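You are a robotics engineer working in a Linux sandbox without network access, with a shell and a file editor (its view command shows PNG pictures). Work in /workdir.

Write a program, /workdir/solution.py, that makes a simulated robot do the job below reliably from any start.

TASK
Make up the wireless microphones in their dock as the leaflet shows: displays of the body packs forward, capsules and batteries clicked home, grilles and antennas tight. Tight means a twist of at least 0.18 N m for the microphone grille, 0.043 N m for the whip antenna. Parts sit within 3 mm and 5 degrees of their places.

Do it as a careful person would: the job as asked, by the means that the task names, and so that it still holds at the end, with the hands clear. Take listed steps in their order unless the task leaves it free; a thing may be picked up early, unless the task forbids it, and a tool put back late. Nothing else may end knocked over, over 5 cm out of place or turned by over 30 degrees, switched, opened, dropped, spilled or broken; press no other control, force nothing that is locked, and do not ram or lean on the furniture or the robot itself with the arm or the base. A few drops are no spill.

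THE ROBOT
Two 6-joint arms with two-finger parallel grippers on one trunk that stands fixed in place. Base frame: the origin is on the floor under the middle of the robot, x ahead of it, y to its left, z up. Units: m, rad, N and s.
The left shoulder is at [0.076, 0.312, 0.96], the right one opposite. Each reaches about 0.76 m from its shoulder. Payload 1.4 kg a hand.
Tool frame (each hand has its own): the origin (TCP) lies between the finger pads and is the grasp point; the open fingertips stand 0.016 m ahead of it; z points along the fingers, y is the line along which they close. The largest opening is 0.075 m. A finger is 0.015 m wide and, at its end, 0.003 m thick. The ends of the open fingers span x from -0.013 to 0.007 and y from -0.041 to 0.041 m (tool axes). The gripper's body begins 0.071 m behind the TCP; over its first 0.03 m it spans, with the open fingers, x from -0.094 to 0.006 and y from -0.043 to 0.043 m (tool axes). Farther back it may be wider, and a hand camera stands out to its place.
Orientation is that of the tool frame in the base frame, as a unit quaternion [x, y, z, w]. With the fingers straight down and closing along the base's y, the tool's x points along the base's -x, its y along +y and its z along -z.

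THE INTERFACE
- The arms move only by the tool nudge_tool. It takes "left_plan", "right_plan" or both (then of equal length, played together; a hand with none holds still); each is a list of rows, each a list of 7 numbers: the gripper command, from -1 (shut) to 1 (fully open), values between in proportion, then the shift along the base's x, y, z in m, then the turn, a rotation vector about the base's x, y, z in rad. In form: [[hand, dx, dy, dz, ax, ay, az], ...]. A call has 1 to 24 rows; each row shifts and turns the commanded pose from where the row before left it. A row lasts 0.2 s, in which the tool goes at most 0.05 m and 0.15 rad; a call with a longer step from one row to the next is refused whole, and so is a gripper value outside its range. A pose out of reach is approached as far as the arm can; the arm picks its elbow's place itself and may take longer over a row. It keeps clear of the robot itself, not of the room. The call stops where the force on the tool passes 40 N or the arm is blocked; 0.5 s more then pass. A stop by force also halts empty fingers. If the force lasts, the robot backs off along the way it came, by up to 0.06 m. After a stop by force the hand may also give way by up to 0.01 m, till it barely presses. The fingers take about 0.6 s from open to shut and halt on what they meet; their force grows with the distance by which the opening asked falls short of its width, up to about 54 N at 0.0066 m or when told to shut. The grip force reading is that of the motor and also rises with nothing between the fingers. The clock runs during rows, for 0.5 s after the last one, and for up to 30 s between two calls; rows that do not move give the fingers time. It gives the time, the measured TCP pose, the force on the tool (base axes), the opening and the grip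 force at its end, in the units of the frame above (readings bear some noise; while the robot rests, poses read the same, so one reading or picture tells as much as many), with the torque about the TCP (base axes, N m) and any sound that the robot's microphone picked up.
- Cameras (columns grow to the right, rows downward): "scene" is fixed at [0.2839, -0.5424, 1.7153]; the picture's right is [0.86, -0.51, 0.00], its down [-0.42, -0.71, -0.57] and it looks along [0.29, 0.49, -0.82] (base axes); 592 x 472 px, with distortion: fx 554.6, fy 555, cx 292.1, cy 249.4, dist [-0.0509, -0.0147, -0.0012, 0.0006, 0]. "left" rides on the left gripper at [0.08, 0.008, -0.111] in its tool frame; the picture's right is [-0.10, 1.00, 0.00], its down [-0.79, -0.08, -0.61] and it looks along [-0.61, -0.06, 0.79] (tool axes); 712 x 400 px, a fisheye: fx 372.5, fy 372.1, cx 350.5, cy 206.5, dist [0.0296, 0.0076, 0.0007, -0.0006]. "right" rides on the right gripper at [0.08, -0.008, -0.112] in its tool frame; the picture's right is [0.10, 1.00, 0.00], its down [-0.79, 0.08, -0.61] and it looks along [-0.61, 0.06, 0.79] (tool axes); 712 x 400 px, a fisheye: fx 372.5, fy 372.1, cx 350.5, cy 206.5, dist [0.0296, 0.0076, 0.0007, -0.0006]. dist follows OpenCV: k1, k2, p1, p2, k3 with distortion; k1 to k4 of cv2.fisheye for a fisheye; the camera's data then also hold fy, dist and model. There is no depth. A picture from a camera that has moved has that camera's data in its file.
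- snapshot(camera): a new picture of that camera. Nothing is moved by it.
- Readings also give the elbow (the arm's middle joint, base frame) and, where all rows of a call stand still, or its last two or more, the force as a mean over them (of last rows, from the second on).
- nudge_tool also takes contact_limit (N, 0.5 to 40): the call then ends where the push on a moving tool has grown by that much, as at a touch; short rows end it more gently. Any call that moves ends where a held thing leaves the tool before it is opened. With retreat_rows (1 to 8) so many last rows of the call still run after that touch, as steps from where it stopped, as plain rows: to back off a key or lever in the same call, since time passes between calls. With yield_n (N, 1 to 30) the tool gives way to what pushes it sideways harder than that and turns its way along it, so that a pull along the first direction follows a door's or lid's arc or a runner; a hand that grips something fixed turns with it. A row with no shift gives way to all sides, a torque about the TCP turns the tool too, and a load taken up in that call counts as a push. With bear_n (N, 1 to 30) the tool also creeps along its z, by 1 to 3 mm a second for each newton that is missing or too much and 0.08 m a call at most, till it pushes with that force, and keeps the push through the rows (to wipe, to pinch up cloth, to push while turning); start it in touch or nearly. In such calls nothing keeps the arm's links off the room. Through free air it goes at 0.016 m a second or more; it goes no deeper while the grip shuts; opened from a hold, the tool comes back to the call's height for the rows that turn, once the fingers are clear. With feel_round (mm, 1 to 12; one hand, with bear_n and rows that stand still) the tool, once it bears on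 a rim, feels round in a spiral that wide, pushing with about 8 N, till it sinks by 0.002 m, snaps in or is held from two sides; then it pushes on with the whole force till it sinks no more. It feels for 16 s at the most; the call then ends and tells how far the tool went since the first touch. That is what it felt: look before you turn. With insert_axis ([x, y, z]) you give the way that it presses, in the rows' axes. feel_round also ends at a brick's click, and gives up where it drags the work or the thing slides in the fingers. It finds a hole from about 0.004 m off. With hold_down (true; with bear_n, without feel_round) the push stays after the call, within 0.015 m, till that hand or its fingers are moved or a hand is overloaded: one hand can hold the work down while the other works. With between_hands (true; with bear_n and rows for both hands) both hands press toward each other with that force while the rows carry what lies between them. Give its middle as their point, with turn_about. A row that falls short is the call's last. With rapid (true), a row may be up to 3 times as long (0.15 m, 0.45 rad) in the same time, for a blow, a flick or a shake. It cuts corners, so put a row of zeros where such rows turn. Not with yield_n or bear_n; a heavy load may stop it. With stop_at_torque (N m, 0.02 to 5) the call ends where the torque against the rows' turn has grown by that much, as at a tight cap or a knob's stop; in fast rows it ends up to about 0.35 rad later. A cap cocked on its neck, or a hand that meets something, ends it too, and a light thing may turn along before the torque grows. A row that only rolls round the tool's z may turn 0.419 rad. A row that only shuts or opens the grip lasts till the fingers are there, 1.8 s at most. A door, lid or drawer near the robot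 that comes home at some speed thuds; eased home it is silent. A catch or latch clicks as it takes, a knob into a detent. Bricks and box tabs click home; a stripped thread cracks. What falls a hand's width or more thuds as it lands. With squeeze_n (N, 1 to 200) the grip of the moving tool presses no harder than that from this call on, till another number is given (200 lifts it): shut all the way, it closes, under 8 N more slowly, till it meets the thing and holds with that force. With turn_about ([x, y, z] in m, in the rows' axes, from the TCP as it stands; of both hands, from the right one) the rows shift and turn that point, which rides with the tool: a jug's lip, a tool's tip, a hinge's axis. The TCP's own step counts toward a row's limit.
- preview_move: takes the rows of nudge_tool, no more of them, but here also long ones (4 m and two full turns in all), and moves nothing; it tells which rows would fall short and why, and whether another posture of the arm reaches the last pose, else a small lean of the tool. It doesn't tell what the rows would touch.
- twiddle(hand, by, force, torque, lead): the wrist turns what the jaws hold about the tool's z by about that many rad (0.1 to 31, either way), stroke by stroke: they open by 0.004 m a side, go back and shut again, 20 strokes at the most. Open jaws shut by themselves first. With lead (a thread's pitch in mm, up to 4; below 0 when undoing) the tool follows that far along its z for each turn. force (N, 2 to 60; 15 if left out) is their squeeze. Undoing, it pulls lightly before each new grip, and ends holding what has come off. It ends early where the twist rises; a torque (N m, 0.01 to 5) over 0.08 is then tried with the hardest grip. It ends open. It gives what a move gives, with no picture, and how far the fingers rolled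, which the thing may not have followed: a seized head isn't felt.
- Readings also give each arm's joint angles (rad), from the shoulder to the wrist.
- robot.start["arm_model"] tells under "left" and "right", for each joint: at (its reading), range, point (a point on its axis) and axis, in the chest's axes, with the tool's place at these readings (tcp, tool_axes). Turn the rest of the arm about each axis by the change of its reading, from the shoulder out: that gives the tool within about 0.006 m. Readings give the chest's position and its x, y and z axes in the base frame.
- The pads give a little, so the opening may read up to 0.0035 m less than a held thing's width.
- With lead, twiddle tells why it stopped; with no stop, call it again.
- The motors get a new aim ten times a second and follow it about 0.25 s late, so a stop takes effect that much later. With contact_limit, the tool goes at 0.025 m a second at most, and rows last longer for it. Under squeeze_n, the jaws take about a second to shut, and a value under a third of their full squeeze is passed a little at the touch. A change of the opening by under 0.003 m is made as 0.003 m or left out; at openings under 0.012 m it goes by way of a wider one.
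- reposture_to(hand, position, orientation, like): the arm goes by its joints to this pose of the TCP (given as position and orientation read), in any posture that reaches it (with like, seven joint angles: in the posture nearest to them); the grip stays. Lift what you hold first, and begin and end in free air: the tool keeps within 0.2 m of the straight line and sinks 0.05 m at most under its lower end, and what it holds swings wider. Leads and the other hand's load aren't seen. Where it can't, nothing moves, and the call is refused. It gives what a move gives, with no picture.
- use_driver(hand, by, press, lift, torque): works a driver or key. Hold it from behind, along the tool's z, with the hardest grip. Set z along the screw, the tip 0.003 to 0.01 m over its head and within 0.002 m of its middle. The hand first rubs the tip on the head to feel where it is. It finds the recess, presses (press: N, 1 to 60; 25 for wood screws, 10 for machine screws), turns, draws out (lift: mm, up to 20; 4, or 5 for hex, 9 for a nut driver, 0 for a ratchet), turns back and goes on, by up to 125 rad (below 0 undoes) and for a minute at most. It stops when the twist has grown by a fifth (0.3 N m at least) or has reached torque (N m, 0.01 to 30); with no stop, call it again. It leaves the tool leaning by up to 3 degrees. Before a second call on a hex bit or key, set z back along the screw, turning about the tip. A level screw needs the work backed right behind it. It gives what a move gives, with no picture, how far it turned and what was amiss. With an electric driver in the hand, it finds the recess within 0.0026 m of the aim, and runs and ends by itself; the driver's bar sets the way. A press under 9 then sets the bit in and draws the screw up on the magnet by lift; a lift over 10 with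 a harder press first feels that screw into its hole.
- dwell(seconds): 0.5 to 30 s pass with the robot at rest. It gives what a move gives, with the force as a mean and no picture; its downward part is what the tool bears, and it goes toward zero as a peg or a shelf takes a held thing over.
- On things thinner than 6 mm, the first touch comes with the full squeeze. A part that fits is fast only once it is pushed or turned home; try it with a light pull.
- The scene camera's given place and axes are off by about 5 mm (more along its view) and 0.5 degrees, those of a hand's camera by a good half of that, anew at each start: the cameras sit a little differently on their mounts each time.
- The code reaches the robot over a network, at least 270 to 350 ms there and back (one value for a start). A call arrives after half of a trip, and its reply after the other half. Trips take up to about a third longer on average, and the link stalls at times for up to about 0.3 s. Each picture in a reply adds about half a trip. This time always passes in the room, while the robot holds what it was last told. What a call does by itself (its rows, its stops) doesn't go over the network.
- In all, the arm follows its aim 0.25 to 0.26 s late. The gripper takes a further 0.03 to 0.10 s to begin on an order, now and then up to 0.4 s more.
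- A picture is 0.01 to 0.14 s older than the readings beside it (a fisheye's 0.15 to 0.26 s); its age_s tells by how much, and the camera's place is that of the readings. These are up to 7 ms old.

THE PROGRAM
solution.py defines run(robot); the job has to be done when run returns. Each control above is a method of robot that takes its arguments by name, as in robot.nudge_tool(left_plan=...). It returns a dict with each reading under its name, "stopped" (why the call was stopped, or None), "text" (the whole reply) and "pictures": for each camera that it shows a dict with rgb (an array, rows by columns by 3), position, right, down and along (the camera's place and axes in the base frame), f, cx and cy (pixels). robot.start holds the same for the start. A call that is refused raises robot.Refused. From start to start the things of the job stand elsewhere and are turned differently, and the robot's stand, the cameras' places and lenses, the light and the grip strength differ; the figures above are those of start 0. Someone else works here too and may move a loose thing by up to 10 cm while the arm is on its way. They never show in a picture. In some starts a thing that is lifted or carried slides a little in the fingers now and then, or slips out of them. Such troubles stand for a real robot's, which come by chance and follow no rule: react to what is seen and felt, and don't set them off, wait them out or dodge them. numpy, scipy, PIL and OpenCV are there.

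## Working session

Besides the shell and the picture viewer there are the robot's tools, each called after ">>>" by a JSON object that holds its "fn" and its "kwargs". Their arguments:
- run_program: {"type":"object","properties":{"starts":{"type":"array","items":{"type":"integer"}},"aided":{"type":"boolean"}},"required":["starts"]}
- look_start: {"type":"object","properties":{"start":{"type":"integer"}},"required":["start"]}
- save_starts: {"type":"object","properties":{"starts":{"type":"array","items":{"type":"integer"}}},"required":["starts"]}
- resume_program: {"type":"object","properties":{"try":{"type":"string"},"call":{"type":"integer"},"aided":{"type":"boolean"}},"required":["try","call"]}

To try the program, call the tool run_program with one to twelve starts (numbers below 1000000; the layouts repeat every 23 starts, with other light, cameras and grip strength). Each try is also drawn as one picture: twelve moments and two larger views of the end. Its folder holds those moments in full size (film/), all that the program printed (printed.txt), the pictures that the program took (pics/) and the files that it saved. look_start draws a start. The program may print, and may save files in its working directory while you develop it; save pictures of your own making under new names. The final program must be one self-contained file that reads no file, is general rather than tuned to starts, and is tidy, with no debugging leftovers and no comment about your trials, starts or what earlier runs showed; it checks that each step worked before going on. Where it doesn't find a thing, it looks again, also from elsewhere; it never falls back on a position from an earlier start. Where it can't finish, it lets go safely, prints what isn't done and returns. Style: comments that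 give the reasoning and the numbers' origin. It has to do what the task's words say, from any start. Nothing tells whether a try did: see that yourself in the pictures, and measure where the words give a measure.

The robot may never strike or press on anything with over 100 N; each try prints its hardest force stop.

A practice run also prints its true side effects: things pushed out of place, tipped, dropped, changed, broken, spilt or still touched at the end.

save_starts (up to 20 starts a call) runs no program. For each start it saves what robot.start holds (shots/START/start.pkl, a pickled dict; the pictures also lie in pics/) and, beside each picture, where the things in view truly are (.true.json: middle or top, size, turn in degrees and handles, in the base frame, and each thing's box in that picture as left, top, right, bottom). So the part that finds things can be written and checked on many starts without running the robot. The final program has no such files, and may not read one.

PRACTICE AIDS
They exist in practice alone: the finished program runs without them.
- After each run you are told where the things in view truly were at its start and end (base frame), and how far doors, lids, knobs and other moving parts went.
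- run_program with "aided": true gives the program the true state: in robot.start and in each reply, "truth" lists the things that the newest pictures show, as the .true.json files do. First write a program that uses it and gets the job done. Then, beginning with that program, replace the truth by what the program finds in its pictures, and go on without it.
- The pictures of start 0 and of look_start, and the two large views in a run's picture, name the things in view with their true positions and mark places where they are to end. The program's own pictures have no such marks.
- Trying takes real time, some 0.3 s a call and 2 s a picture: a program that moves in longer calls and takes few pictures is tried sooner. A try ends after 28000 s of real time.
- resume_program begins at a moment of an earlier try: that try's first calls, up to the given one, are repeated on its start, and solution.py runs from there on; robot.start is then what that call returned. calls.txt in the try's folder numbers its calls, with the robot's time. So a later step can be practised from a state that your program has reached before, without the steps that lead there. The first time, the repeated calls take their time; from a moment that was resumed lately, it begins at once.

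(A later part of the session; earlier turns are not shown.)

```bash
cd /workdir && export OPENBLAS_NUM_THREADS=1 PYTHONPATH=$PYTHONPATH:dev; cat > dev/mkpart.py <<'E'
# mkpart.py START:i,j,k ... -> dev/part.py runs only those seats on those (already run) starts
import sys,glob,pickle
D={}
for a in sys.argv[1:]:
    n,idx=a.split(':'); g=sorted(glob.glob(f'runs/*_start{n}/log.pkl'))
    s=pickle.load(open(g[-1] if g else f'shots/{n}/start.pkl','rb')); D[tuple(s['left_position'])]=[int(i) for i in idx.split(',')]
open('dev/part.py','w').write('''def run(robot):
    D = %r
    job = Job(Spy(robot)); idx = D[min(D, key=lambda k: np.linalg.norm(np.subtract(k, robot.start['left_position'])))]; CAP[0] = 300 + 220 * len(idx)
    try:
        for i in [0] + idx: job.attend_to(job.seats[i])
        job.clear_hands(put_down=True)
    finally:
        lag_report(job.world); builtins.print('t=%%.0f' %% job.world.robot.t, [job.seats[i].name for i in idx if not job.seats[i].done])
''' % D)
E
dev/build.sh dev/full.py; python3 dev/lint.py; cat dev/dryall.sh; (timeout 550 python3 dev/dry.py 2 11 > /tmp/d1.txt 2>&1 &) ; timeout 550 python3 dev/dry.py -s9 20 4 2>&1 | tail -12; sleep 60; tail -12 /tmp/d1.txt
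```

```text
#!/bin/sh
# results appear in /tmp/dry.txt as they come
cd /workdir; O=""; L=""; for a in "$@"; do case $a in -*) O="$O $a";; *) L="$L $a";; esac; done; L=${L:-$(seq 0 22)}; : > /tmp/dry.txt
echo $L | tr ' ' '\n' | xargs -P2 -I{} sh -c "timeout 500 python3 dev/dry.py $O {} >> /tmp/dry.txt 2>&1 || echo L{} TIMEOUT >> /tmp/dry.txt"; echo END >> /tmp/dry.txt
cut -c1-${W:-500} /tmp/dry.txt | sort -V
L20 cpu 70 t 1200 looks 109:   drag right tilt 50 roll 101 [ 781.5 -290.8  750.1] [-69.3  40.    0. ] [-69.3  40.    0.   -0.    0.    0. ] -
L4 cpu 96 t 1119 looks 117:   drag left tilt 30 roll -15 [590.5 305.4 773.2] [-140.    0.    0.] [-138.4   -2.7    0.     0.    -0.    99.4] - | HIT dock -4 at 1/2 in go<drag<bring_within_reach<take_up
L2 cpu 104 t 2252 looks 224:   drag left tilt 30 roll 68 [613.2  30.3 773.1] [  0. 140.   0.] [ -2.  139.2   0.   -0.   -0.   68.8] - | HIT dock -3 at 1/2 in go<drag<<lambda><<genexpr> |   drag right tilt 59 roll -69 [729.1  17.1 747.8] [-77.3 -20.7   0. ] [-77.3 -20.7   0.    0.   -0.   -0.1] -
L11 cpu 100 t 2098 looks 216: 
```

```bash
cd /workdir && export OPENBLAS_NUM_THREADS=1 PYTHONPATH=$PYTHONPATH:dev; python3 dev/mkpart.py 94:1,2,3 96:1,2,9,10 112:9,10,13,14 && dev/build.sh dev/part.py && python3 dev/lint.py
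```

```text
(no output)
```

>>> {"fn": "run_program", "kwargs": {"starts": [94,96,112], "aided": true}}

```text
start 94: the program crashed; ended at 961 s after 516 calls; force stops 0; side effects: none; picture: runs/051_start94/film.png
truly, at the start (base frame, m): charging dock middle [0.59, 0.06, 0.765], turned -90.0 degrees; microphone handle middle [0.564, 0.298, 0.758], turned -88.0 degrees; red channel ring middle [0.718, 0.011, 0.748], turned 158.0 degrees; microphone handle middle [0.519, 0.397, 0.758], turned -81.0 degrees; blue channel ring middle [0.455, 0.032, 0.748], turned -74.0 degrees; black body pack middle [0.473, -0.136, 0.786], turned 44.0 degrees; beige body pack middle [0.673, -0.353, 0.786], turned -172.0 degrees; microphone capsule middle [0.398, 0.265, 0.752], turned -59.0 degrees; microphone grille middle [0.483, 0.099, 0.77], turned 19.0 degrees; microphone capsule middle [0.389, 0.088, 0.752], turned 58.0 degrees; microphone grille middle [0.499, 0.217, 0.77], turned 88.0 degrees; whip antenna middle [0.594, -0.179, 0.788], turned -89.0 degrees; slim battery middle [0.438, -0.272, 0.749], turned 68.0 degrees; whip antenna middle [0.594, -0.219, 0.788], turned -89.0 degrees; slim battery middle [0.411, -0.051, 0.749], turned 40.0 degrees
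truly, at the end (base frame, m): charging dock middle [0.6, 0.092, 0.765], turned -91.0 degrees; microphone handle middle [0.61, 0.214, 0.834], turned -107.0 degrees; red channel ring middle [0.718, 0.011, 0.748], turned 158.0 degrees; microphone handle middle [0.61, 0.138, 0.834], turned -121.0 degrees; blue channel ring middle [0.455, 0.032, 0.748], turned -74.0 degrees; black body pack middle [0.473, -0.136, 0.786], turned 44.0 degrees; beige body pack middle [0.673, -0.353, 0.786], turned -172.0 degrees; microphone capsule middle [0.398, 0.265, 0.752], turned -59.0 degrees; microphone grille middle [0.483, 0.099, 0.77], turned 19.0 degrees; microphone capsule middle [0.389, 0.088, 0.752], turned 58.0 degrees; microphone grille middle [0.499, 0.217, 0.77], turned 88.0 degrees; whip antenna middle [0.594, -0.179, 0.788], turned -89.0 degrees; slim battery middle [0.438, -0.272, 0.749], turned 68.0 degrees; whip antenna middle [0.594, -0.219, 0.788], turned -89.0 degrees; slim battery middle [0.411, -0.051, 0.749], turned 40.0 degrees
t=961 ['CH1 red ring']
time cap

start 96: the program ran to its end; ended at 1134 s after 690 calls; force stops 0; side effects: none; picture: runs/051_start96/film.png
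truly, at the start (base frame, m): charging dock middle [0.561, 0.292, 0.765], turned 9.0 degrees; microphone handle middle [0.511, 0.409, 0.758], turned -88.0 degrees; red channel ring middle [0.585, 0.532, 0.748], turned 86.0 degrees; microphone handle middle [0.491, 0.476, 0.758], turned -93.0 degrees; blue channel ring middle [0.461, -0.004, 0.748], turned 73.0 degrees; black body pack middle [0.398, -0.281, 0.786], turned -139.0 degrees; beige body pack middle [0.552, 0.041, 0.786], turned 100.0 degrees; microphone capsule middle [0.416, 0.08, 0.752], turned -6.0 degrees; microphone grille middle [0.625, 0.164, 0.77], turned 43.0 degrees; microphone capsule middle [0.483, 0.127, 0.752], turned -147.0 degrees; microphone grille middle [0.686, 0.063, 0.77], turned 79.0 degrees; whip antenna middle [0.519, -0.074, 0.788], turned -106.0 degrees; slim battery middle [0.497, -0.314, 0.749], turned -37.0 degrees; whip antenna middle [0.507, -0.113, 0.788], turned -106.0 degrees; slim battery middle [0.357, -0.108, 0.749], turned -76.0 degrees; parts holder middle [0.501, -0.134, 0.75], turned -106.0 degrees
truly, at the end (base frame, m): charging dock middle [0.488, 0.327, 0.765], turned 25.0 degrees; microphone handle middle [0.375, 0.283, 0.834], turned -14.0 degrees; red channel ring middle [0.585, 0.532, 0.748], turned 86.0 degrees; microphone handle middle [0.444, 0.315, 0.834], turned -6.0 degrees; blue channel ring middle [0.461, -0.004, 0.748], turned 73.0 degrees; black body pack middle [0.512, 0.348, 0.796], turned 25.0 degrees; beige body pack middle [0.586, 0.382, 0.796], turned 25.0 degrees; microphone capsule middle [0.416, 0.08, 0.752], turned -6.0 degrees; microphone grille middle [0.625, 0.164, 0.77], turned 43.0 degrees; microphone capsule middle [0.483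, 0.127, 0.752], turned -147.0 degrees; microphone grille middle [0.686, 0.063, 0.77], turned 79.0 degrees; whip antenna middle [0.519, -0.074, 0.788], turned -106.0 degrees; slim battery middle [0.497, -0.314, 0.749], turned -37.0 degrees; whip antenna middle [0.507, -0.113, 0.788], turned -106.0 degrees; slim battery middle [0.357, -0.108, 0.749], turned -76.0 degrees
t=1134 []

start 112: the program ran to its end; ended at 801 s after 448 calls; force stops 0; side effects: none; picture: runs/051_start112/film.png
truly, at the start (base frame, m): charging dock middle [0.581, 0.122, 0.765], turned -58.0 degrees; microphone handle middle [0.392, 0.238, 0.758], turned -35.0 degrees; red channel ring middle [0.316, -0.004, 0.748], turned -78.0 degrees; microphone handle middle [0.284, 0.257, 0.758], turned -41.0 degrees; blue channel ring middle [0.331, 0.084, 0.748], turned 136.0 degrees; black body pack middle [0.39, 0.1, 0.786], turned -46.0 degrees; beige body pack middle [0.386, -0.058, 0.786], turned 72.0 degrees; microphone capsule middle [0.185, 0.094, 0.752], turned -147.0 degrees; microphone grille middle [0.625, -0.144, 0.77], turned 108.0 degrees; microphone capsule middle [0.295, 0.118, 0.752], turned -123.0 degrees; microphone grille middle [0.433, 0.007, 0.77], turned 132.0 degrees; whip antenna middle [0.484, -0.137, 0.788], turned -40.0 degrees; slim battery middle [0.736, -0.276, 0.749], turned 46.0 degrees; whip antenna middle [0.515, -0.163, 0.788], turned -40.0 degrees; slim battery middle [0.651, -0.237, 0.749], turned 133.0 degrees; leaflet middle [0.716, 0.295, 0.875], turned -48.0 degrees
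truly, at the end (base frame, m): charging dock middle [0.581, 0.122, 0.765], turned -58.0 degrees; microphone handle middle [0.392, 0.238, 0.758], turned -35.0 degrees; red channel ring middle [0.316, -0.004, 0.748], turned -78.0 degrees; microphone handle middle [0.284, 0.257, 0.758], turned -41.0 degrees; blue channel ring middle [0.331, 0.084, 0.748], turned 136.0 degrees; black body pack middle [0.605, 0.102, 0.796], turned -58.0 degrees; beige body pack middle [0.648, 0.032, 0.796], turned -58.0 degrees; microphone capsule middle [0.185, 0.094, 0.752], turned -147.0 degrees; microphone grille middle [0.667, -0.111, 0.77], turned 107.0 degrees; microphone capsule middle [0.295, 0.118, 0.752], turned -123.0 degrees; microphone grille middle [0.433, 0.007, 0.77], turned 132.0 degrees; whip antenna middle [0.484, -0.137, 0.788], turned -40.0 degrees; slim battery middle [0.642, 0.038, 0.817], turned 122.0 degrees; whip antenna middle [0.515, -0.163, 0.788], turned -40.0 degrees; slim battery middle [0.598, 0.109, 0.818], turned 122.0 degrees
t=801 []
```

```bash
cd /workdir; for r in 112 96 94; do echo "=== $r"; grep -E "drag (left|right)|now|relocate|^==|: |retrace|chi2|surprise|caught" runs/051_start$r/dbg.txt | sed -E 's/ +/ /g; s/\[ /[/g' | cut -c1-150 | head -34; done
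```

```text
=== 112
== the dock t=0
== CH3 black pack t=80
== CH4 beige pack t=150
 retrace beige pack 0.45 -> 0.36 [-11.6 0.2 4.3 -32.2 -86.9 7.8]
 retrace beige pack 0.45 -> 0.22 [18. 0.7 -15.4 -29.9 534.3 11.7]
== CH3 battery t=268
 [272] heard: snap
== CH4 battery t=484
 drag right tilt 50 roll 101 [784.7 -288.8 750.1] [-77.3 20.7 0. ] [-77.3 20.7 0. -0. 0. 0. ] batter(736 -276 749 y46 t90)
 now [15.5 3.8 0. 1.5 1.9 8.6] batter(675 -252 749 y47 t90)
 [437] heard: snap
chi2 percentiles [9.5 21.3 48.3 79.1 94.7]
moves 0.00-0.03: n=45 rms [1.2 0.9 2. ] max [3.2 2.3 6.4]
moves 0.03-0.30: n=42 rms [1.1 1.3 1.8] max [3.4 3.8 4.5]
moves 0.30-9.00: n=57 rms [1.5 1.2 1.9] max [3.4 3.4 6.3]
=== 96
== the dock t=0
== CH1 handle t=74
CH1 handle: the handle is not where it was thought to be
== CH1 handle t=86
== CH2 handle t=182
 [158] stopped in row 4 (right hand): the held thing left the tool; the commanded pose is now the measured one
CH2 handle: the right arm was stopped: stopped in row 4 (right hand): the held thing left the tool; the commanded pose is now the measured one
== CH2 handle t=257
== CH3 black pack t=364
 drag left tilt 30 roll 87 [674.1 314.2 774. ] [-67.6 18.1 0. ] [-63.4 4.8 0. 0. -0. 123.6] dock(561 292 765 y9 t0)
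 now [-17.8 -5.4 -0.8 -1. 9.2 13. ] dock(554 311 765 y16 t0)
 [360] preview: right hand would fall short: row 16 (row 16: the arm would meet the other arm; short by 0.011 m and 0.0 rad; no clear posture reaches 
CH3 black pack: the right arm would come too near the robot itself
== CH3 black pack t=600
 drag left tilt 15 roll 21 [585. 324.7 773.1] [-70. 0. 0.] [-68.9 -1.5 0. 0. -0. 58.2] dock(554 311 765 y16 t0)
 now [19.2 2.4 -0. -1.1 5.9 -12.3] dock(504 311 765 y18 t0)
 retrace black pack 0.64 -> 0.58 [18.9 -0.2 -5. 16.3 135.7 31.1]
 retrace black pack 0.58 -> 0.51 [10.2 1.6 -10.1 5.9 9.8 5.3]
 retrace black pack 0.61 -> 0.62 [8.5 -0.8 -6.4 4.2 29.7 10.6]
 retrace black pack 0.64 -> 0.52 [8.8 0.2 -16.2 -15.6 -54.8 -14.9]
== CH4 beige pack t=880
 drag left tilt 15 roll 99 [612.2 352.9 773.8] [-38.6 10.4 0. ] [-34.4 1.5 0. -0. -0. 86.9] dock(504 311 765 y18 t0)
 now [20.2 13. -0.1 -3.4 -7.6 17.5] dock(488 327 765 y25 t0)
 retrace beige pack 0.43 -> 0.47 [6.1 1.2 -5.7 -26.4 114. -23.1]
 retrace beige pack 0.43 -> 0.43 [-3.3 0.6 -9.3 -13.7 -7.1 -27.7]
 retrace beige pack 0.61 -> 0.49 [13.1 -0.3 -11.5 5.9 62.5 -17.1]
chi2 percentiles [9.1 25.2 47.7 58.5 67.6]
moves 0.00-0.03: n=48 rms [1.1 0.7 1.7] max [2.5 1.6 4.9]
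moves 0.03-0.30: n=58 rms [1.3 0.9 2.2] max [3.4 2.1 6.9]
moves 0.30-9.00: n=77 rms [1.6 1.4 2. ] max [5. 3.3 8.2]
=== 94
== the dock t=0
== CH1 handle t=70
== CH2 handle t=166
== CH1 red ring t=261
 drag left tilt 45 roll -54 [607.6 -48.6 773.1] [0. 140. 0.] [-5.8 139.3 0. 0. 0. 52.3] dock(590 60 765 y-90 t0)
 now [6.2 -13.1 -0.5 4.7 -4.2 -48.8] dock(590 61 765 y-90 t0)
CH1 red ring: it is nowhere to be seen
== CH1 red ring t=400
 drag left tilt 30 roll -16 [602.2 37.9 773. ] [36.2 135.2 0. ] [32.7 133.8 0. 0. 0. 120.5] dock(590 61 765 y-90 t0)
 now [-29.9 -125.8 -0.1 -1.6 1.8 -117.1] dock(593 70 765 y-90 t0)
 drag left tilt 30 roll -16 [605.2 46. 773.2] [36.2 135.2 0. ] [32.7 133.8 0. -0. -0. 121.3] dock(593 70 765 y-90 t0)
 now [-31.3 -127.3 0.1 0.1 -0.9 -120. ] dock(594 76 765 y-90 t0)
 drag left tilt 30 roll 3 [606.6 52.4 773.2] [25.9 96.6 0. ] [23.4 95.6 0. 0. -0. 85. ] dock(594 76 765 y-90 t0)
 now [-15.2 -3.2 -1.1 12.1 -1. -92.4] dock(600 92 765 y-91 t0)
 drag left tilt 30 roll 69 [614.4 144.1 773.6] [28.3 28.3 0. ] [26.7 27.7 0. -0. 0. 52.6] dock(600 92 765 y-91 t0)
 [493] surprise [15.6 0.9 -11.2 -29. -40.5 -10.8] q [-42.3 95.6 113.9 64.5 18.6 118. ] F [-7.5 1.5 3.8]
CH1 red ring: the left arm did not get where it was sent
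== CH1 red ring t=867
 drag left tilt 30 roll 3 [613.2 145.8 773.4] [34.6 20. 0. ] [32.9 19.4 0. -0. 0. 57. ] dock(601 92 765 y-91 t0)
 [504] surprise [-42.1 11.2 -62.8 52.4 219.6 7.1] q [-26.4 91.5 104.9 42.5 -5. 6.7] F [-5.7 2.2 8.2]
CH1 red ring: the left arm did not get where it was sent
== CH1 red ring t=914
 drag left tilt 30 roll 3 [613.1 146.4 773.1] [34.6 20. 0. ] [32.9 19.4 0. -0. 0. 56.9] dock(600 92 765 y-91 t0)
 [513] surprise [-43. 12.4 -61.2 57.3 212.8 12.2] q [-26.2 92.7 103.1 43.6 -5.8 6.8] F [-0.5 0.5 9.8]
CH1 red ring: the left arm did not get where it was sent
chi2 percentiles [8.6 23.8 48.7 76.2 87.3]
moves 0.00-0.03: n=25 rms [1.3 0.9 2.3] max [2.3 2.3 5.6]
moves 0.03-0.30: n=32 rms [1.2 1. 2.4] max [3.5 2.5 5.5]
moves 0.30-9.00: n=50 rms [1.5 1.1 1.9] max [4. 2.4 8.8]
```

```bash
cd /workdir && W=120 dev/seg.sh 051_start94 'drag left' 0 42 1 | awk 'NR<4 || !/draw/ || NR%2==0'; echo; W=120 dev/seg.sh 051_start96 'drag left' 0 40 1 | awk 'NR<4 || !/draw/ || NR%2==0'
```

```text
 drag left tilt 45 roll -54 [607.6 -48.6 773.1] [0. 140. 0.] [-5.8 139.3 0. 0. 0. 52.3] dock(590 60 765 y-90 t0)
 look 47 [189] left 
 look 48 [195] left 
 draw 0 [0. 0. 0.] [-0.1 6. -3.3] [8.8 -4.8 -2. ]
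 draw 12 [-0.3 0.4 0. ] [-1.2 0.5 -1.8] [5.3 -3.5 -1.2]
 draw 23 [-0.3 0.7 -0.2] [1. 6.4 -4.2] [7.9 -5.7 -2.5]
 draw 25 [-0.2 1.6 -0.4] [0.7 7.3 -4.1] [-0.2 -4. 1.3]
 draw 26 [-0.3 2.7 -0.4] [0.7 7.6 -4.1] [1.7 -5. 1.4]
 draw 27 [-0.4 4. -0.4] [0.5 7.5 -4.1] [-2.7 -4.2 1.3]
 draw 28 [-0.6 5.2 -0.4] [-0. 7.7 -4.3] [4.2 -7.8 1.8]
 draw 28 [-1. 6.5 -0.3] [-0.1 7.8 -3.7] [-2.5 -7.1 3.2]
 draw 29 [-1.3 7.7 -0.2] [-0.4 7.7 -4.5] [5.1 -10.9 -0.8]
 draw 30 [-1.7 9. -0.1] [-0.5 7.8 -3.9] [4.1 -11.1 1.8]
 draw 31 [-2.2 10.4 0.1] [-1. 4.7 -6.3] [5.7 -13.6 -0.4]
 draw 35 [-2.2 11.2 -0.3] [-0.4 7.6 -5.2] [0.3 -11.8 3.1]
 draw 36 [-2.4 12.3 -0.5] [-0.4 7.8 -4.9] [-1.9 -11. 4.1]
 draw 36 [-2.7 13.5 -0.6] [-0.4 7.4 -5.2] [-0.7 -12.7 2.8]
 draw 37 [-2.9 14.6 -0.7] [-0.9 7.5 -4.8] [-1. -14.9 3.5]
 draw 39 [-3.3 15.7 -0.8] [-1.4 7.7 -6. ] [5. -18.7 1.9]
 draw 39 [-3.7 17. -1. ] [-1.3 7.7 -5.7] [5.1 -19.2 2.2]
 draw 40 [-3.9 17.5 -1. ] [-1.3 6.7 -6.6] [0.2 -16.2 5.8]
 draw 47 [-3.6 17.3 -2. ] [-3.9 7.2 -10.7] [6.7 -20.9 5. ]
 draw 48 [-3.7 17.4 -2.7] [-3.6 8. -10.1] [4.3 -18.1 6.4]
 register 189 of 329, 4 of 7, doubt 8

 drag left tilt 30 roll 87 [674.1 314.2 774. ] [-67.6 18.1 0. ] [-63.4 4.8 0. 0. -0. 123.6] dock(561 292 765 y9 t0)
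 look 56 [240] left 
 look 57 [245] left 
 draw 0 [0. 0. 0.] [-0. 1.4 0.3] [5.8 -0.5 -0.7]
 draw 14 [-0.3 0.1 0.2] [-2.6 2.3 -1.5] [8.6 -2.2 -1. ]
 draw 22 [-0.7 0.5 0.1] [-6.1 4.4 -3.4] [6.7 -1.2 -1.4]
 draw 24 [-1.5 1. 0.2] [-6. 4.6 -4.3] [-0.8 -2.1 -1.1]
 draw 25 [-2.3 1.6 -0.1] [-6.4 4.5 -5.1] [7. -2.3 -1.8]
 draw 26 [-2.9 2.2 -0.4] [-6.7 4.7 -5.4] [11.1 -3.8 -2.7]
 draw 27 [-3.6 2.8 -0.7] [-7.2 4.7 -5.5] [11.1 -3.1 0.1]
 draw 28 [-4.3 3.4 -1.1] [-5.6 4.4 -4.9] [0.6 -4.3 2.7]
 draw 30 [-4.8 4. -1.5] [-6.8 4.8 -5.6] [9.7 -5.2 -1.1]
 draw 30 [-5.5 4.6 -1.9] [-6.8 4.4 -5. ] [3.9 -5.6 3.1]
 draw 31 [-6.3 5.2 -2.2] [-6.9 4.3 -5.1] [8.2 -6.2 4.6]
 draw 31 [-7.1 5.7 -2.4] [-7. 4.1 -4.6] [10.5 -7.3 0.5]
 draw 32 [-8. 6.2 -2.5] [-7. 4.2 -4.8] [15.4 -7.8 0.2]
 draw 32 [-8.8 6.7 -2.7] [-7.1 3.7 -4.9] [14. -6.7 1.4]
 draw 33 [-9.7 7.1 -2.8] [-5.8 2.3 -5.6] [14.3 -7.7 1.3]
 draw 35 [-10.3 7.5 -3.2] [-6.5 1.8 -5.7] [15.5 -8.1 3.3]
 draw 37 [-11.1 7.7 -3.5] [-7.3 2.2 -5. ] [13. -9.1 1.7]
 draw 39 [-11.9 7.9 -3.8] [-7.3 1.7 -5.4] [12.9 -8.5 2.7]
 draw 41 [-12.8 8.1 -4. ] [-5. 0.2 -5.2] [15.4 -9.5 3.4]
```

```bash
cd /workdir && W=170 dev/seg.sh 051_start94 '   now' 9 14 1 | grep -v "draw"; grep "drag [rd][eo]" runs/051_start94/dbg.txt | head -12 | sed -E 's/ +/ /g; s/inf /./g' | cut -c1-100;  W=170 dev/seg.sh 051_start94 '504. surprise' 8 0 1 | sed -E 's/inf /./g'; python3 dev/ovs.py 051_start94 2 0.7 - 49 50 51 52
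```

```text
 register 177 of 314, 4 of 7, doubt 15
 align [54.4 47.4 46.6] [-0. 0.1 0. 0.1 -0.6 -1.4]
 look 49 [244] left poor:dock 312/0.50, handle 75/0.00, handle 48/0.02 ~dock
 register 160 of 367, 4 of 7, doubt 12
 align [54.3 47.2 47.4] [-0.2 0.2 0.1 -0.2 -1.3 -1.9]
 look 50 [246] left poor:dock 315/0.52, handle 71/0.00, handle 59/0.00 
 register 179 of 485, 6 of 17, doubt 13
 align [56.9 49.7 49.9] [-0.2 0.1 0.6 0.7 1. 0.8]
 look 51 [251] left poor:dock 392/0.48, handle 94/0.00, handle 98/0.05 -red ring
 now [6.2 -13.1 -0.5 4.7 -4.2 -48.8] dock(590 61 765 y-90 t0)
CH1 red ring: it is nowhere to be seen
 look 52 [254] scene poor:handle 13/0.03, handle 22/0.05 +red ring ~dock
== CH1 red ring t=400
 look 53 [257] left 
 look 54 [262] left 
 drag red ring 7 0.08 [inf 1.5 1.2 1.1 1.2 1.1 1.1 1.1 1.1 1.1 1.2 1.2 1.4 2.3 inf inf]
 drag dock 22 0.04 [inf inf inf inf inf inf inf inf inf inf inf inf inf inf inf inf inf inf inf inf inf inf inf inf inf inf inf inf inf inf inf inf inf inf inf inf inf in
 drag dock 22 0.07 [inf inf inf inf inf inf inf inf inf inf inf inf]
 drag dock 22 0.1 [inf inf inf inf inf inf]
 drag red ring 2 0.08 [1.1 1.1 1.2 1.2 1.4 inf]
 drag red ring 1 0.08 [1.2 1.1 1.2]
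 drag red ring 2 0.08 [1.3 1.1 1.1 1.2 1.2 1.4 2.3 inf]
 drag red ring 2 0.08 [1.3 1.1 1.1 1.2 1.2 1.4 2.3 inf]
 drag dock 22 0.14 [6.1 6.1 6.1 6.1]
 drag red ring 7 0.08 [.1.5 1.1 1.2 1.1 1.1 1.1 1.1 1.1 1.1 1.1 1.2 1.6 3.5 .inf]
 drag dock 22 0.04 [.....................................inf]
 drag dock 22 0.07 [..........inf]
 drag dock 22 0.1 [.....inf]
 drag red ring 2 0.08 [1.3 1.1 1.1 1.2 1.6 inf]
 drag red ring 1 0.08 [1.4 1.1 1.1]
 drag red ring 2 0.08 [1.3 1.1 1.1 1.1 1.2 1.6 3.5 inf]
 drag red ring 2 0.08 [1.3 1.1 1.1 1.1 1.2 1.6 3.5 inf]
 drag dock 22 0.14 [6.1 6.1 6.1 6.1]
 drag red ring 7 0.08 [.1.5 1.2 1.1 1.2 1.1 1.1 1.1 1.1 1.1 1.2 1.2 1.4 2.3 .inf]
 drag dock 22 0.04 [......................................inf]
 drag dock 22 0.07 [...........inf]
 drag red ring 2 0.08 [1.4 1.1 1.1 1.2 1.2 1.4 inf]
 drag red ring 2 0.08 [2.3 1.1 1.1 1.2 1.2 1.4 inf]
 drag red ring 2 0.08 [1.2 1.2 1.4 2.1 .inf]
 drag red ring 3 0.08 [1.4 2.1 .inf]
 drag red ring 2 0.08 [2.1 inf]
 drag red ring 1 0.08 [1.4 2.1 inf]
 drag dock 22 0.04 [..6.2 6.1 6.1 6.1 6.1 6.1 6.1 6.1 6.1 6.1 6.1 6.1 6.1 6.1 6.1 6.1 6.1 6.2 6.4 7.1 6.4 ..............in
 drag left tilt 30 roll 3 [613.2 145.8 773.4] [34.6 20. 0. ] [32.9 19.4 0. -0. 0. 57. ] dock(601 92 765 y-91 t0)
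 [504] surprise [-42.1 11.2 -62.8 52.4 219.6 7.1] q [-26.4 91.5 104.9 42.5 -5. 6.7] F [-5.7 2.2 8.2]Traceback (most recent call last):
  File "/workdir/dev/ovs.py", line 9, in <module>
    cv2.imwrite('view/a.png',np.vstack([np.hstack(ims[i:i+cols]) for i in range(0,len(ims),cols)]))
                                        ~~~~~~~~~^^^^^^^^^^^^^^^
    return _nx.concatenate(arrs, 1, dtype=dtype, casting=casting)
           ~~~~~~~~~~~~~~~^^^^^^^^^^^^^^^^^^^^^^^^^^^^^^^^^^^^^^^
ValueError: all the input array dimensions except for the concatenation axis must match exactly, but along dimension 0, the array at index 0 has size 280 and the array at index 1 has size 330
```

View /workdir/view/a.png

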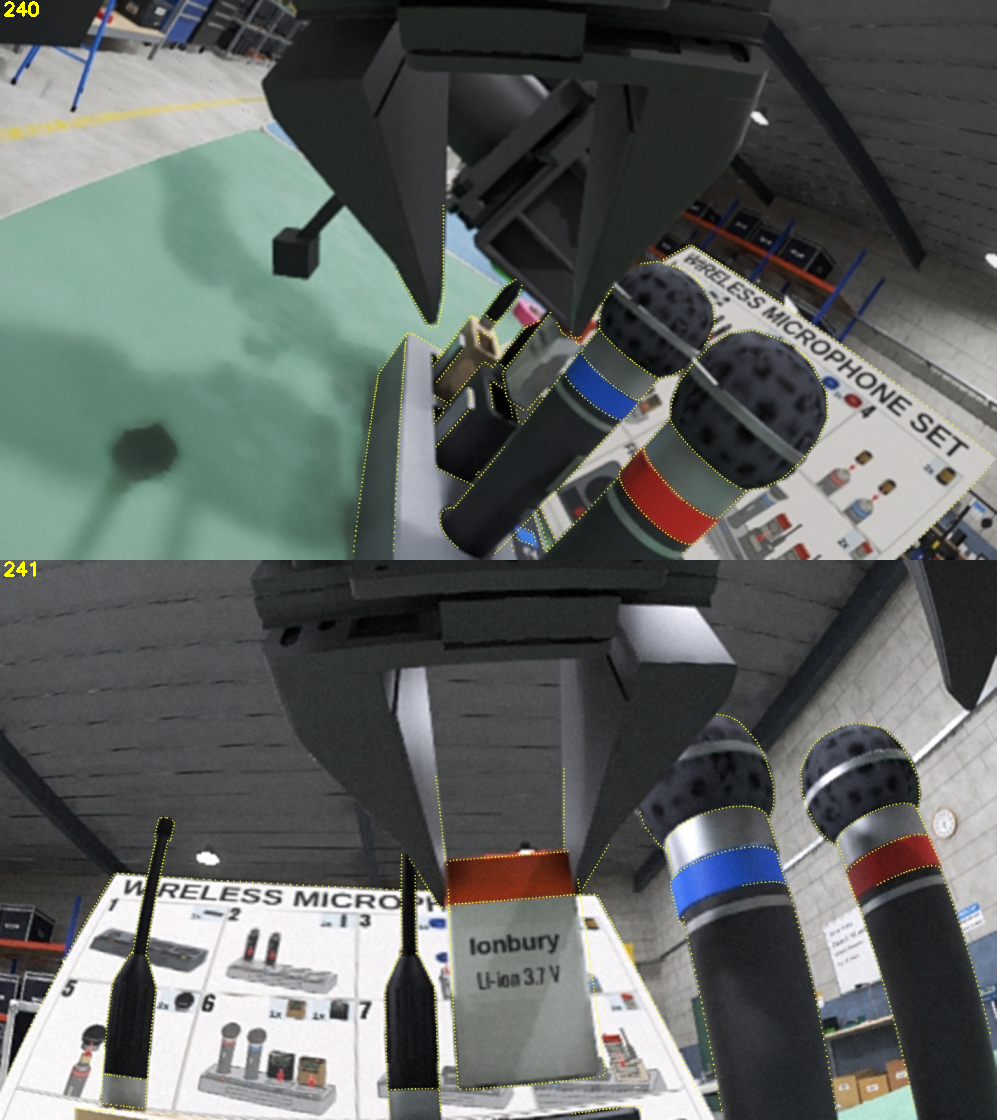

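```bash
cd /workdir && W=170 dev/seg.sh 051_start94 '   now' 9 22 4 | grep -v "draw\|drag [rd][eo]"; 
```

```text
 look 69 [482] left poor:handle 60/0.00 ~dock
 look 70 [487] left poor:handle 103/0.05, red ring 21/0.57 
 look 71 [490] left poor:handle 55/0.00, dock 415/0.55 
 now [-15.2 -3.2 -1.1 12.1 -1. -92.4] dock(600 92 765 y-91 t0)
```

```bash
cd /workdir && python3 dev/ovs.py 051_start94 2 0.7 - 50 69 70 71
```

```text
(no output)
```

View /workdir/view/a.png

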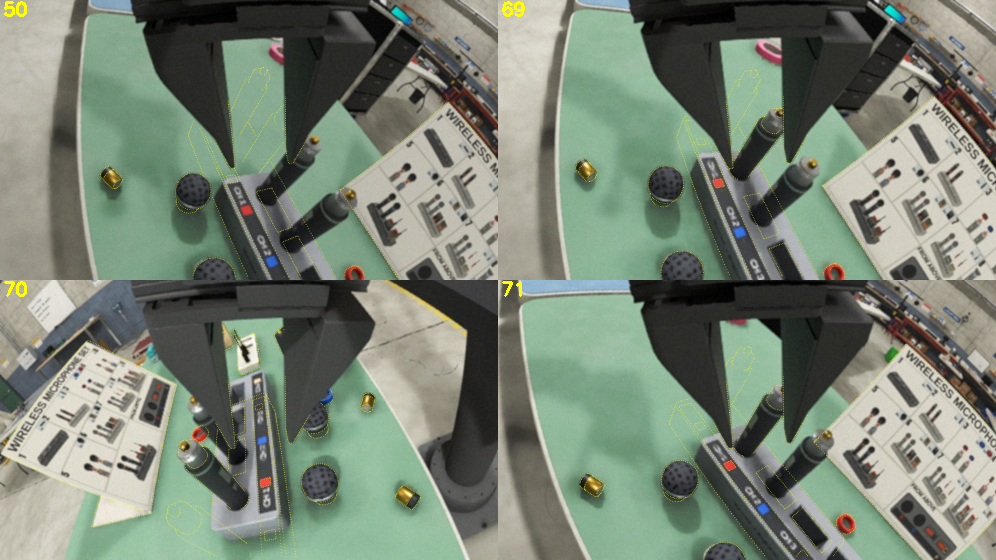

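```bash
cd /workdir && export OPENBLAS_NUM_THREADS=1 PYTHONPATH=$PYTHONPATH:dev; grep -o "dock [0-9]*/0.[0-9]*" runs/051_start96/dbg.txt runs/051_start112/dbg.txt | cut -d: -f2 | tr '\n' ' '; echo; grep -c " look " runs/051_start96/dbg.txt runs/051_start112/dbg.txt; grep -n "^RELEASE_GAP\|^APPROACH_GAP\|GAP.*=" src/f_plan.py; grep -n -A6 "^def leaning\|^def strain" src/*.py | cut -d- -f3- ; grep -n -A8 "def room\|def skin" src/e_world.py | cut -c1-170
```

```text
dock 135/0.56 dock 317/0.57 dock 313/0.58 dock 211/0.55 dock 181/0.51 dock 182/0.56 dock 186/0.51 dock 184/0.56 dock 178/0.52 dock 357/0.38 dock 503/0.49 dock 339/0.38 dock 404/0.59 dock 339/0.39 dock 405/0.58 dock 106/0.39 dock 76/0.27 dock 78/0.33 dock 338/0.39 dock 338/0.36 dock 489/0.51 dock 491/0.51 dock 24/0.16 
runs/051_start96/dbg.txt:124
runs/051_start112/dbg.txt:92
10:APPROACH_GAP, RELEASE_GAP = 16 * MM, 8 * MM  # opening beyond the part's width
96:    def __init__(self, world, thing, T, lift=0.03, gap=APPROACH_GAP, grasps=None, toll=0.0, swing=0, pushing=False, skews=(0,)):
170:SWING_GAP = 12 * MM
186:        room = world.room(arm, q[part], grasps.width[0] + SWING_GAP, partner=(arm.partner.home, WIDEST))
src/a_geometry.py:157:def leaning(heading, tilt):
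    """The tool with level jaws, tilted from straight down toward that heading."""
    return rot_z(heading) @ rot_y(-np.asarray(tilt)) @ DOWN

src/f_plan.py:70:def strain(q):
    """The cost of a posture: joints near their ends, an elbow nearly straight, a wrist bent far sideways."""
    room = joint_room(q)
    cost = 2.5 * np.exp(-np.maximum(room, 0) / 0.12) + 0.8 * np.exp(-np.maximum(q[..., 2] - ELBOW_BEND, 0) / 0.3)
    return np.where((room > 0.05) & (q[..., 2] > ELBOW_BEND + 0.12), cost + 0.35 * q[..., 4] ** 2, NO)


38:    def skin(self, arm, frames, opening, loaded=False):
39-        """Points of an arm at each posture of a stack, and their thicknesses. With `loaded`, of what it holds too."""
40-        opening = np.broadcast_to(opening, len(frames[0]))[:, None, None] / 2 * np.array([0, 1, 0])
41-        held = [place(inverse(arm.T) @ t.T, t.shape.skin) for t in self.things if loaded and t.rides_on(arm)]
42-        hand = np.concatenate([FINGER_SKINS[0] - opening, FINGER_SKINS[1] + opening,
43-                               np.vstack([PALM_SKIN] + held) + 0 * opening], 1)
44-        centres, radii = arm.balls(frames)
45-        # Far from the TCP the skin's points lie wider apart and the pose is less sure.
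46-        thick = np.clip(0.06 * np.linalg.norm(hand[0], axis=1) - 0.001, 0, 0.005)
--
65:    def room(self, arm, q, opening, loaded=False, instead=None, low=False, partner=None):
66-        """The least distance between arm and surroundings at each posture of a stack.
67-
68-        `instead` maps things to the poses that they will have by then, or to None. With `low`, nearness
69-        to the table counts less: fingertips that brush it do no harm.
70-        """
71-        instead, partner = instead or {}, partner or (arm.partner.q, arm.partner.width)
72-        points, thick = self.skin(arm, arm.frames(q), opening, loaded)
73-        poses = [(t.shape, instead.get(t, t.T)) for t in self.things if not t.rides_on(arm)]
```

```bash
cd /workdir && grep -n "dock 3[35][0-9]/0.3\|dock 76/\|dock 489/\|dock 186/" runs/051_start96/dbg.txt runs/051_start112/dbg.txt | cut -c1-130
```

```text
runs/051_start96/dbg.txt:80:   look 49 [208] left 1.4s poor:dock 186/0.51 
runs/051_start96/dbg.txt:146:   look 58 [298] left 2.5s poor:dock 357/0.38, grille 13/0.08, handle 54/0.00 ~dock
runs/051_start96/dbg.txt:151:   look 60 [312] left 1.0s poor:dock 339/0.38, grille 20/0.54, handle 34/0.00 
runs/051_start96/dbg.txt:155:   look 62 [326] left 0.9s poor:dock 339/0.39, grille 21/0.44, handle 33/0.00 
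runs/051_start96/dbg.txt:162:   look 65 [340] right 1.0s poor:dock 76/0.27 
runs/051_start96/dbg.txt:164:   look 67 [350] left 1.2s poor:dock 338/0.39, grille 21/0.40, handle 35/0.00 
runs/051_start96/dbg.txt:165:   look 68 [352] left 1.3s poor:dock 338/0.36, grille 22/0.44, handle 36/0.00 
runs/051_start96/dbg.txt:166:   look 69 [355] left 1.7s poor:dock 489/0.51, handle 113/0.04 +red ring
```

```bash
cd /workdir && export OPENBLAS_NUM_THREADS=1 PYTHONPATH=$PYTHONPATH:dev; python3 - <<'E'
from ed import *
edit('src/d_arm.py',("credible=6)","credible=8)"))
edit('src/e_sight.py',
('''                doubted.remove(thing)
                canvas.paint(thing.shape, thing.T)
''','''                doubted.remove(thing)
                canvas.paint(thing.shape, thing.T)
                if rating.bare > 0.12 and rating.size > 1000:
                    print('   bare', thing.name, rating)  # DEV
                    thing.grain = np.inf
'''))
between('src/g_skills.py','''        unsure = thing.grain > grain if''','''    def expect(self''','''        if not (thing.grain > grain if thing.loose else thing.grain == np.inf):
            return False
        if thing.shape is DOCK and thing.grain == np.inf:
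            self.look_from_afar()  # the fingers mostly hide some of it, and a part would fit as well farther along
        for _ in range(3):
            self.inspect(thing)
            if thing.grain < np.inf or not thing.loose:
                break
        else:
            if any(seen.root is thing and length > 30 and share < 0.5 for seen, (length, share) in self.seen.items()):
                self.lose(thing)
                raise Trouble('the %s is gone from its place' % thing.name)
        thing.grain = min(thing.grain, grain)
        return True

''')
edit('src/g_skills.py',
('''        for arm in world.arms:
            self.park(arm)
        world.look()
        self.tour(till_found=not first)
''','''        self.look_from_afar()
        self.tour(till_found=not first)
'''),
('''    def take_stock(self):
''','''    def look_from_afar(self):
        for arm in self.world.arms:
            self.park(arm)
        self.world.look()

    def take_stock(self):
'''))
between('src/h_making_way.py','PART_PULLS, DOCK_PULLS','class Mover','''PART_PULLS, DOCK_PULLS = (0.08, 0.14, 0.2, 0.26), (0.04, 0.07, 0.1, 0.14)
SQUARE = [{}, {'gap': RELEASE_GAP}]
SKEWED = [{'gap': 26 * MM, 'skews': np.array([-30, -15, 15, 30]) * DEG}]  # more askew, the jaws squeeze a part out
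# The walls beside and behind the dock's pockets: their middles (x, y), the way that they run, and their thickness.
WALLS = ((71, 10, 90, 15), (153.7, 10, 90, 16.5), (30, 37, 0, 25.5), (112, 37, 0, 25.5))
# A way to take hold of a thing for sliding it: `hitch` is the point of the thing that follows the hand.
Hold = namedtuple('Hold', 'cost arm tool width hitch')


def trailed(thing, hitch, pull):
    """How a thing moves when a point of it is pulled along. The dock's far end follows that point as a trailer does."""
    move, tail = np.eye(4), place(thing.T, (-0.14, 0, 0))
    for k in range(8):
        at = hitch + pull * k / 8
        lever = (at - place(move, tail)) * [1, 1, 0]
        turn = np.cross(lever, pull / 8)[2] / (lever @ lever) * (thing.shape is DOCK)
        move = shift(at + pull / 8) @ rot_z(turn) @ shift(-at) @ move
    return move


def pinches(dock):
    """Sets of (tool poses, costs, width, hitch) in which the jaws stand astride a wall of the dock."""
    tilt, turn, aside, depth = (a.ravel() for a in np.meshgrid(
        np.r_[-60:61:10] * DEG, [0, np.pi], np.r_[-16, -8:9:4, 16] * MM, np.r_[13, 17, 22] * MM))
    for x, y, way, thickness in WALLS:
        wall = dock.T @ shift(x * MM, y * MM, DOCK_TOP * MM) @ rot_z(way * DEG)
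        tools = wall @ rot_z(turn) @ shift(aside, 0, -depth) @ leaning(0, tilt) @ shift(-FINGERTIP)
        yield tools, 20 * np.abs(aside) - 100 * depth, thickness * MM, wall[:3, 3]


def hooks(thing, arm):
    """Likewise for the shut fingertips in a ring, or else behind a thing or on its top.

    Rolled on its side, the hand keeps its camera off the table and so reaches farther than for a grasp.
    """
    hitch = np.r_[thing.middle[:2], place(thing.T, thing.shape.skin)[:, 2].max()]
    beyonds, depths = (np.r_[0, 7], np.r_[4, 6, 9]) if thing.shape in HOLLOWS else (np.r_[-9:70:6], np.r_[-5, 4, 6, 9, 15])
    tilt, roll, beyond, depth = (a.ravel() for a in np.meshgrid(
        np.r_[0:50:15, 50:74:3] * DEG, np.r_[-90, -60, 0, 60, 90] * DEG, beyonds * MM, depths * MM))
    for heading in np.arctan2(*(hitch - BASE[arm.side])[1::-1]) + np.arange(-60, 61, 20) * DEG:
        tools = shift(hitch) @ rot_z(heading) @ shift(beyond, 0, -depth) @ leaning(0, tilt) @ rot_z(roll) @ shift(-FINGERTIP)
        yield tools, tilt + 20 * np.abs(beyond) - 200 * depth, 0.0, hitch


''')
between('src/h_making_way.py','    def hooks(self, thing):','    def make_way(self','''    def holds(self, thing):
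        """The ways to take hold of a thing for sliding it, the best first."""
        world, found = self.world, []

        def room(arm, q, opening):
            points, thick = world.skin(arm, arm.frames(q), opening)
            points = place(inverse(thing.T), points)
            own = np.max([thing.shape.distance(points)] + [-hollow.distance(points) for hollow in HOLLOWS.get(thing.shape, [])], 0)
            others = world.room(arm, q, opening, instead={thing: None}, low=True, partner=(arm.partner.home, WIDEST))
            return np.minimum((own - thick).min(1), others)

        for arm in world.arms:
            for tools, cost, width, hitch in pinches(thing) if thing.shape is DOCK else hooks(thing, arm):
                q = arm.joints(tools)
                cost = cost + strain(q)
                usable = np.nonzero(cost < NO)[0]
                if len(usable):
                    cost[usable[room(arm, q[usable], width and width + RELEASE_GAP) < (width and MM)]] = NO
                if cost.min() < NO:
                    found.append(Hold(cost.min(), arm, tools[cost.argmin()], width, tuple(hitch)))
        return sorted(found, key=lambda hold: hold.cost)

    def plan_drag(self, thing, outlook, lengths):
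        """The best (outlook, hold, pull) among the shortest pulls that make `outlook()` finite."""
        world, holds = self.world, self.holds(thing)
        others = [(t.shape, t.T) for t in world.things if t.root is not thing]
        table = CELLS[world.bare][:, :2]

        def suits(hold, pull, moves):
            # A solid thing follows the fingertips only when they draw it toward the wrist.
            if thing.shape not in HOLLOWS and angle_between(-pull, hold.tool[:3, 2] * [1, 1, 0]) > 20 * DEG:
                return False
            for move in moves[::2]:
                q = hold.arm.joints(shift(0, 0, np.array([0, 0.03])) @ move @ hold.tool)
                with world.supposing({thing: move @ thing.T}):
                    if strain(q).max() == NO or world.room(hold.arm, q, hold.width, instead={thing: None}, low=True,
                                                           partner=(hold.arm.partner.home, WIDEST)).min() < 0:
                        return False
            return True

        for length in lengths:
            plans = []
            for angle, hitch in product(np.arange(0, 360, 15) * DEG, dict.fromkeys(hold.hitch for hold in holds)):
                pull = length * rot_z(angle)[:3, 0]
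                moves = np.array([trailed(thing, hitch, share * pull) for share in np.linspace(0, 1, 9)])
                room = nearest(place(moves @ thing.T, thing.shape.skin), np.zeros(len(thing.shape.skin)), others)
                if room.min() < min(room[0] - MM, 0.008) or not inside(table, place(moves[-1], thing.middle)[:2], 0.05):
                    continue
                if hold := next((hold for hold in holds if hold.hitch == hitch and suits(hold, pull, moves)), None):
                    with world.supposing({thing: moves[-1] @ thing.T}):
                        plans.append((outlook(), hold, pull))
            best = min(plans, key=lambda plan: plan[0], default=(NO, None, None))
            holds and print('  drag', thing.name, len(holds), length, np.array([plan[0] for plan in plans]))  # DEV
            if best[0] < NO:
                break
        return best

    def draw(self, thing, hold, pull):
        """Draw a thing along, in short steps. The soft arm would lag behind, so what each step misses by is made up for by a force.

        The dock's feet cling to the table harder than the wrist can pull, so the end that is held is raised a little.
        On a small part, the fingertips bear down.
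        """
        def bear(distance, rise, forces):
            T = shift(0, 0, rise) @ trailed(thing, hold.hitch, distance * along) @ hold.tool
            arm.follow([arm.joints(T)] * len(forces), speed=0.25, free=False, push=[(f, place(T, FINGERTIP)) for f in forces])
            return place(T, FINGERTIP) - place(arm.T, FINGERTIP)

        arm, along, done, stalls = hold.arm, unit(pull), 0.0, 0
        force, most, rise = (3 * UP, 16, 10 * MM) if hold.width else (-1.2 * UP, 3, 0)
        try:
            for _ in range(70):
                miss = bear(done + 8 * MM, rise, [force]) * [1, 1, bool(rise)]
                print('   draw %.0f' % (done * 1e3), force, miss * 1e3, arm.force, gap(arm.T, arm.tool(arm.goal))[3:] * 1e3)  # DEV
                done += 8 * MM - miss @ along
                stalls += np.linalg.norm(force) > 0.99 * most and miss @ along > 6 * MM
                # Slack, and the give of the links, take up a centimetre or two.
                if done > np.linalg.norm(pull) + 0.015 or stalls > 3 or arm.width < hold.width - 5 * MM:
                    break
                give = arm.give_at(place(arm.T, FINGERTIP)) + MM * np.eye(3)
                force = force + 0.6 * (np.linalg.solve(give, miss) if rise else miss / (along @ give @ along))
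                force *= min(most / np.linalg.norm(force), 1)
            done -= (force @ along + 2) * MM
            bear(done, 0, [share * force for share in (0.6, 0.3, 0)])
        finally:
            thing.move_to(trailed(thing, hold.hitch, done * along) @ thing.T)
            thing.grain = np.inf
            thing.shake(10)
            arm.allow_for_strain()

    def drag(self, thing, outlook, lengths):
        """Slide a thing over the table to where `outlook()` is least. Gives whether there was a way to."""
        cost, hold, pull = self.plan_drag(thing, outlook, lengths)
        if cost == NO:
            return False
        arm, planned = hold.arm, thing.T
        print('  drag', arm.side, 'tilt %.0f' % (np.arccos(-hold.tool[2, 2]) / DEG), 'roll %.0f' % (arm.joints(hold.tool)[5] / DEG), place(inverse(thing.T) @ hold.tool, FINGERTIP) * 1e3, pull * 1e3, tr(self.world, thing))  # DEV
        self.park(arm.partner)
        arm.open_to(hold.width and hold.width + RELEASE_GAP)
        self.travel(arm, arm.joints(shift(0, 0, 0.04) @ hold.tool))
        for lift in (0.03, 0.024) if hold.width else (0.02, 0.012):
            self.expect(arm, thing)
            since = thing.T @ inverse(planned) if hold.width else shift(thing.middle - place(planned, thing.shape.centre))
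            arm.go(shift(0, 0, lift) @ since @ hold.tool, within=1.5 * MM, point=FINGERTIP)
        arm.follow(arm.line(since @ hold.tool), speed=0.25, free=False)
        if hold.width:
            self.grip(arm, thing, hold.width, FULL_SQUEEZE, 5 * MM)
        self.draw(thing, hold._replace(tool=since @ hold.tool, hitch=place(since, hold.hitch)), pull)
        if hold.width:
            arm.open_to(hold.width + RELEASE_GAP)
        self.withdraw(arm, shift(0, 0, 0.04) @ arm.T)
        arm.open_to(0.05)
        print('   thought', thing.middle * 1e3)  # DEV
        self.clear_up(thing)
        print('   now', thing.middle * 1e3, tr(self.world, thing))  # DEV
        return True

''')
edit('src/h_making_way.py',("np.array([0, 0.03])) @ move","np.array([0, 0.04])) @ move"))
E
grep -n "hook\|drag" dev/dry.py; dev/build.sh dev/full.py; python3 dev/lint.py; (timeout 550 python3 dev/dry.py 2  > /tmp/d1.txt 2>&1 &) ; timeout 550 python3 dev/dry.py -s9 20 4 10 2>&1 | tail -12;  tail -12 /tmp/d1.txt
```

```text
35:    elif (not s.startswith((' ','==','CHECK')) or s.startswith(('  relocate','  drag l','  drag rig'))) and s not in S.log: S.log.append(s[:24] if 'reloc' in s else s)
L20 cpu 76 t 1199 looks 109:   drag right tilt 50 roll 101 [19.4  1.1 71.4] [-69.3  40.    0. ] -
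L4 cpu 85 t 1239 looks 103:   drag left tilt 20 roll -4 [30. 37. 24.] [-50.  -86.6   0. ] -
L10 cpu 67 t 1047 looks 102:   relocate beige pack []
L2 cpu 124 t 2246 looks 230:   drag right tilt 40 roll 27 [71. 18. 24.] [-35.   60.6   0. ] - | CH1 red ring: a pose is out of reach of the right arm |   drag left tilt 30 roll -11 [71. 14. 24.] [10.4 38.6  0. ] - |   drag right tilt 59 roll -69 [-6.5  2.7  5.8] [-40.  -69.3   0. ] -
```

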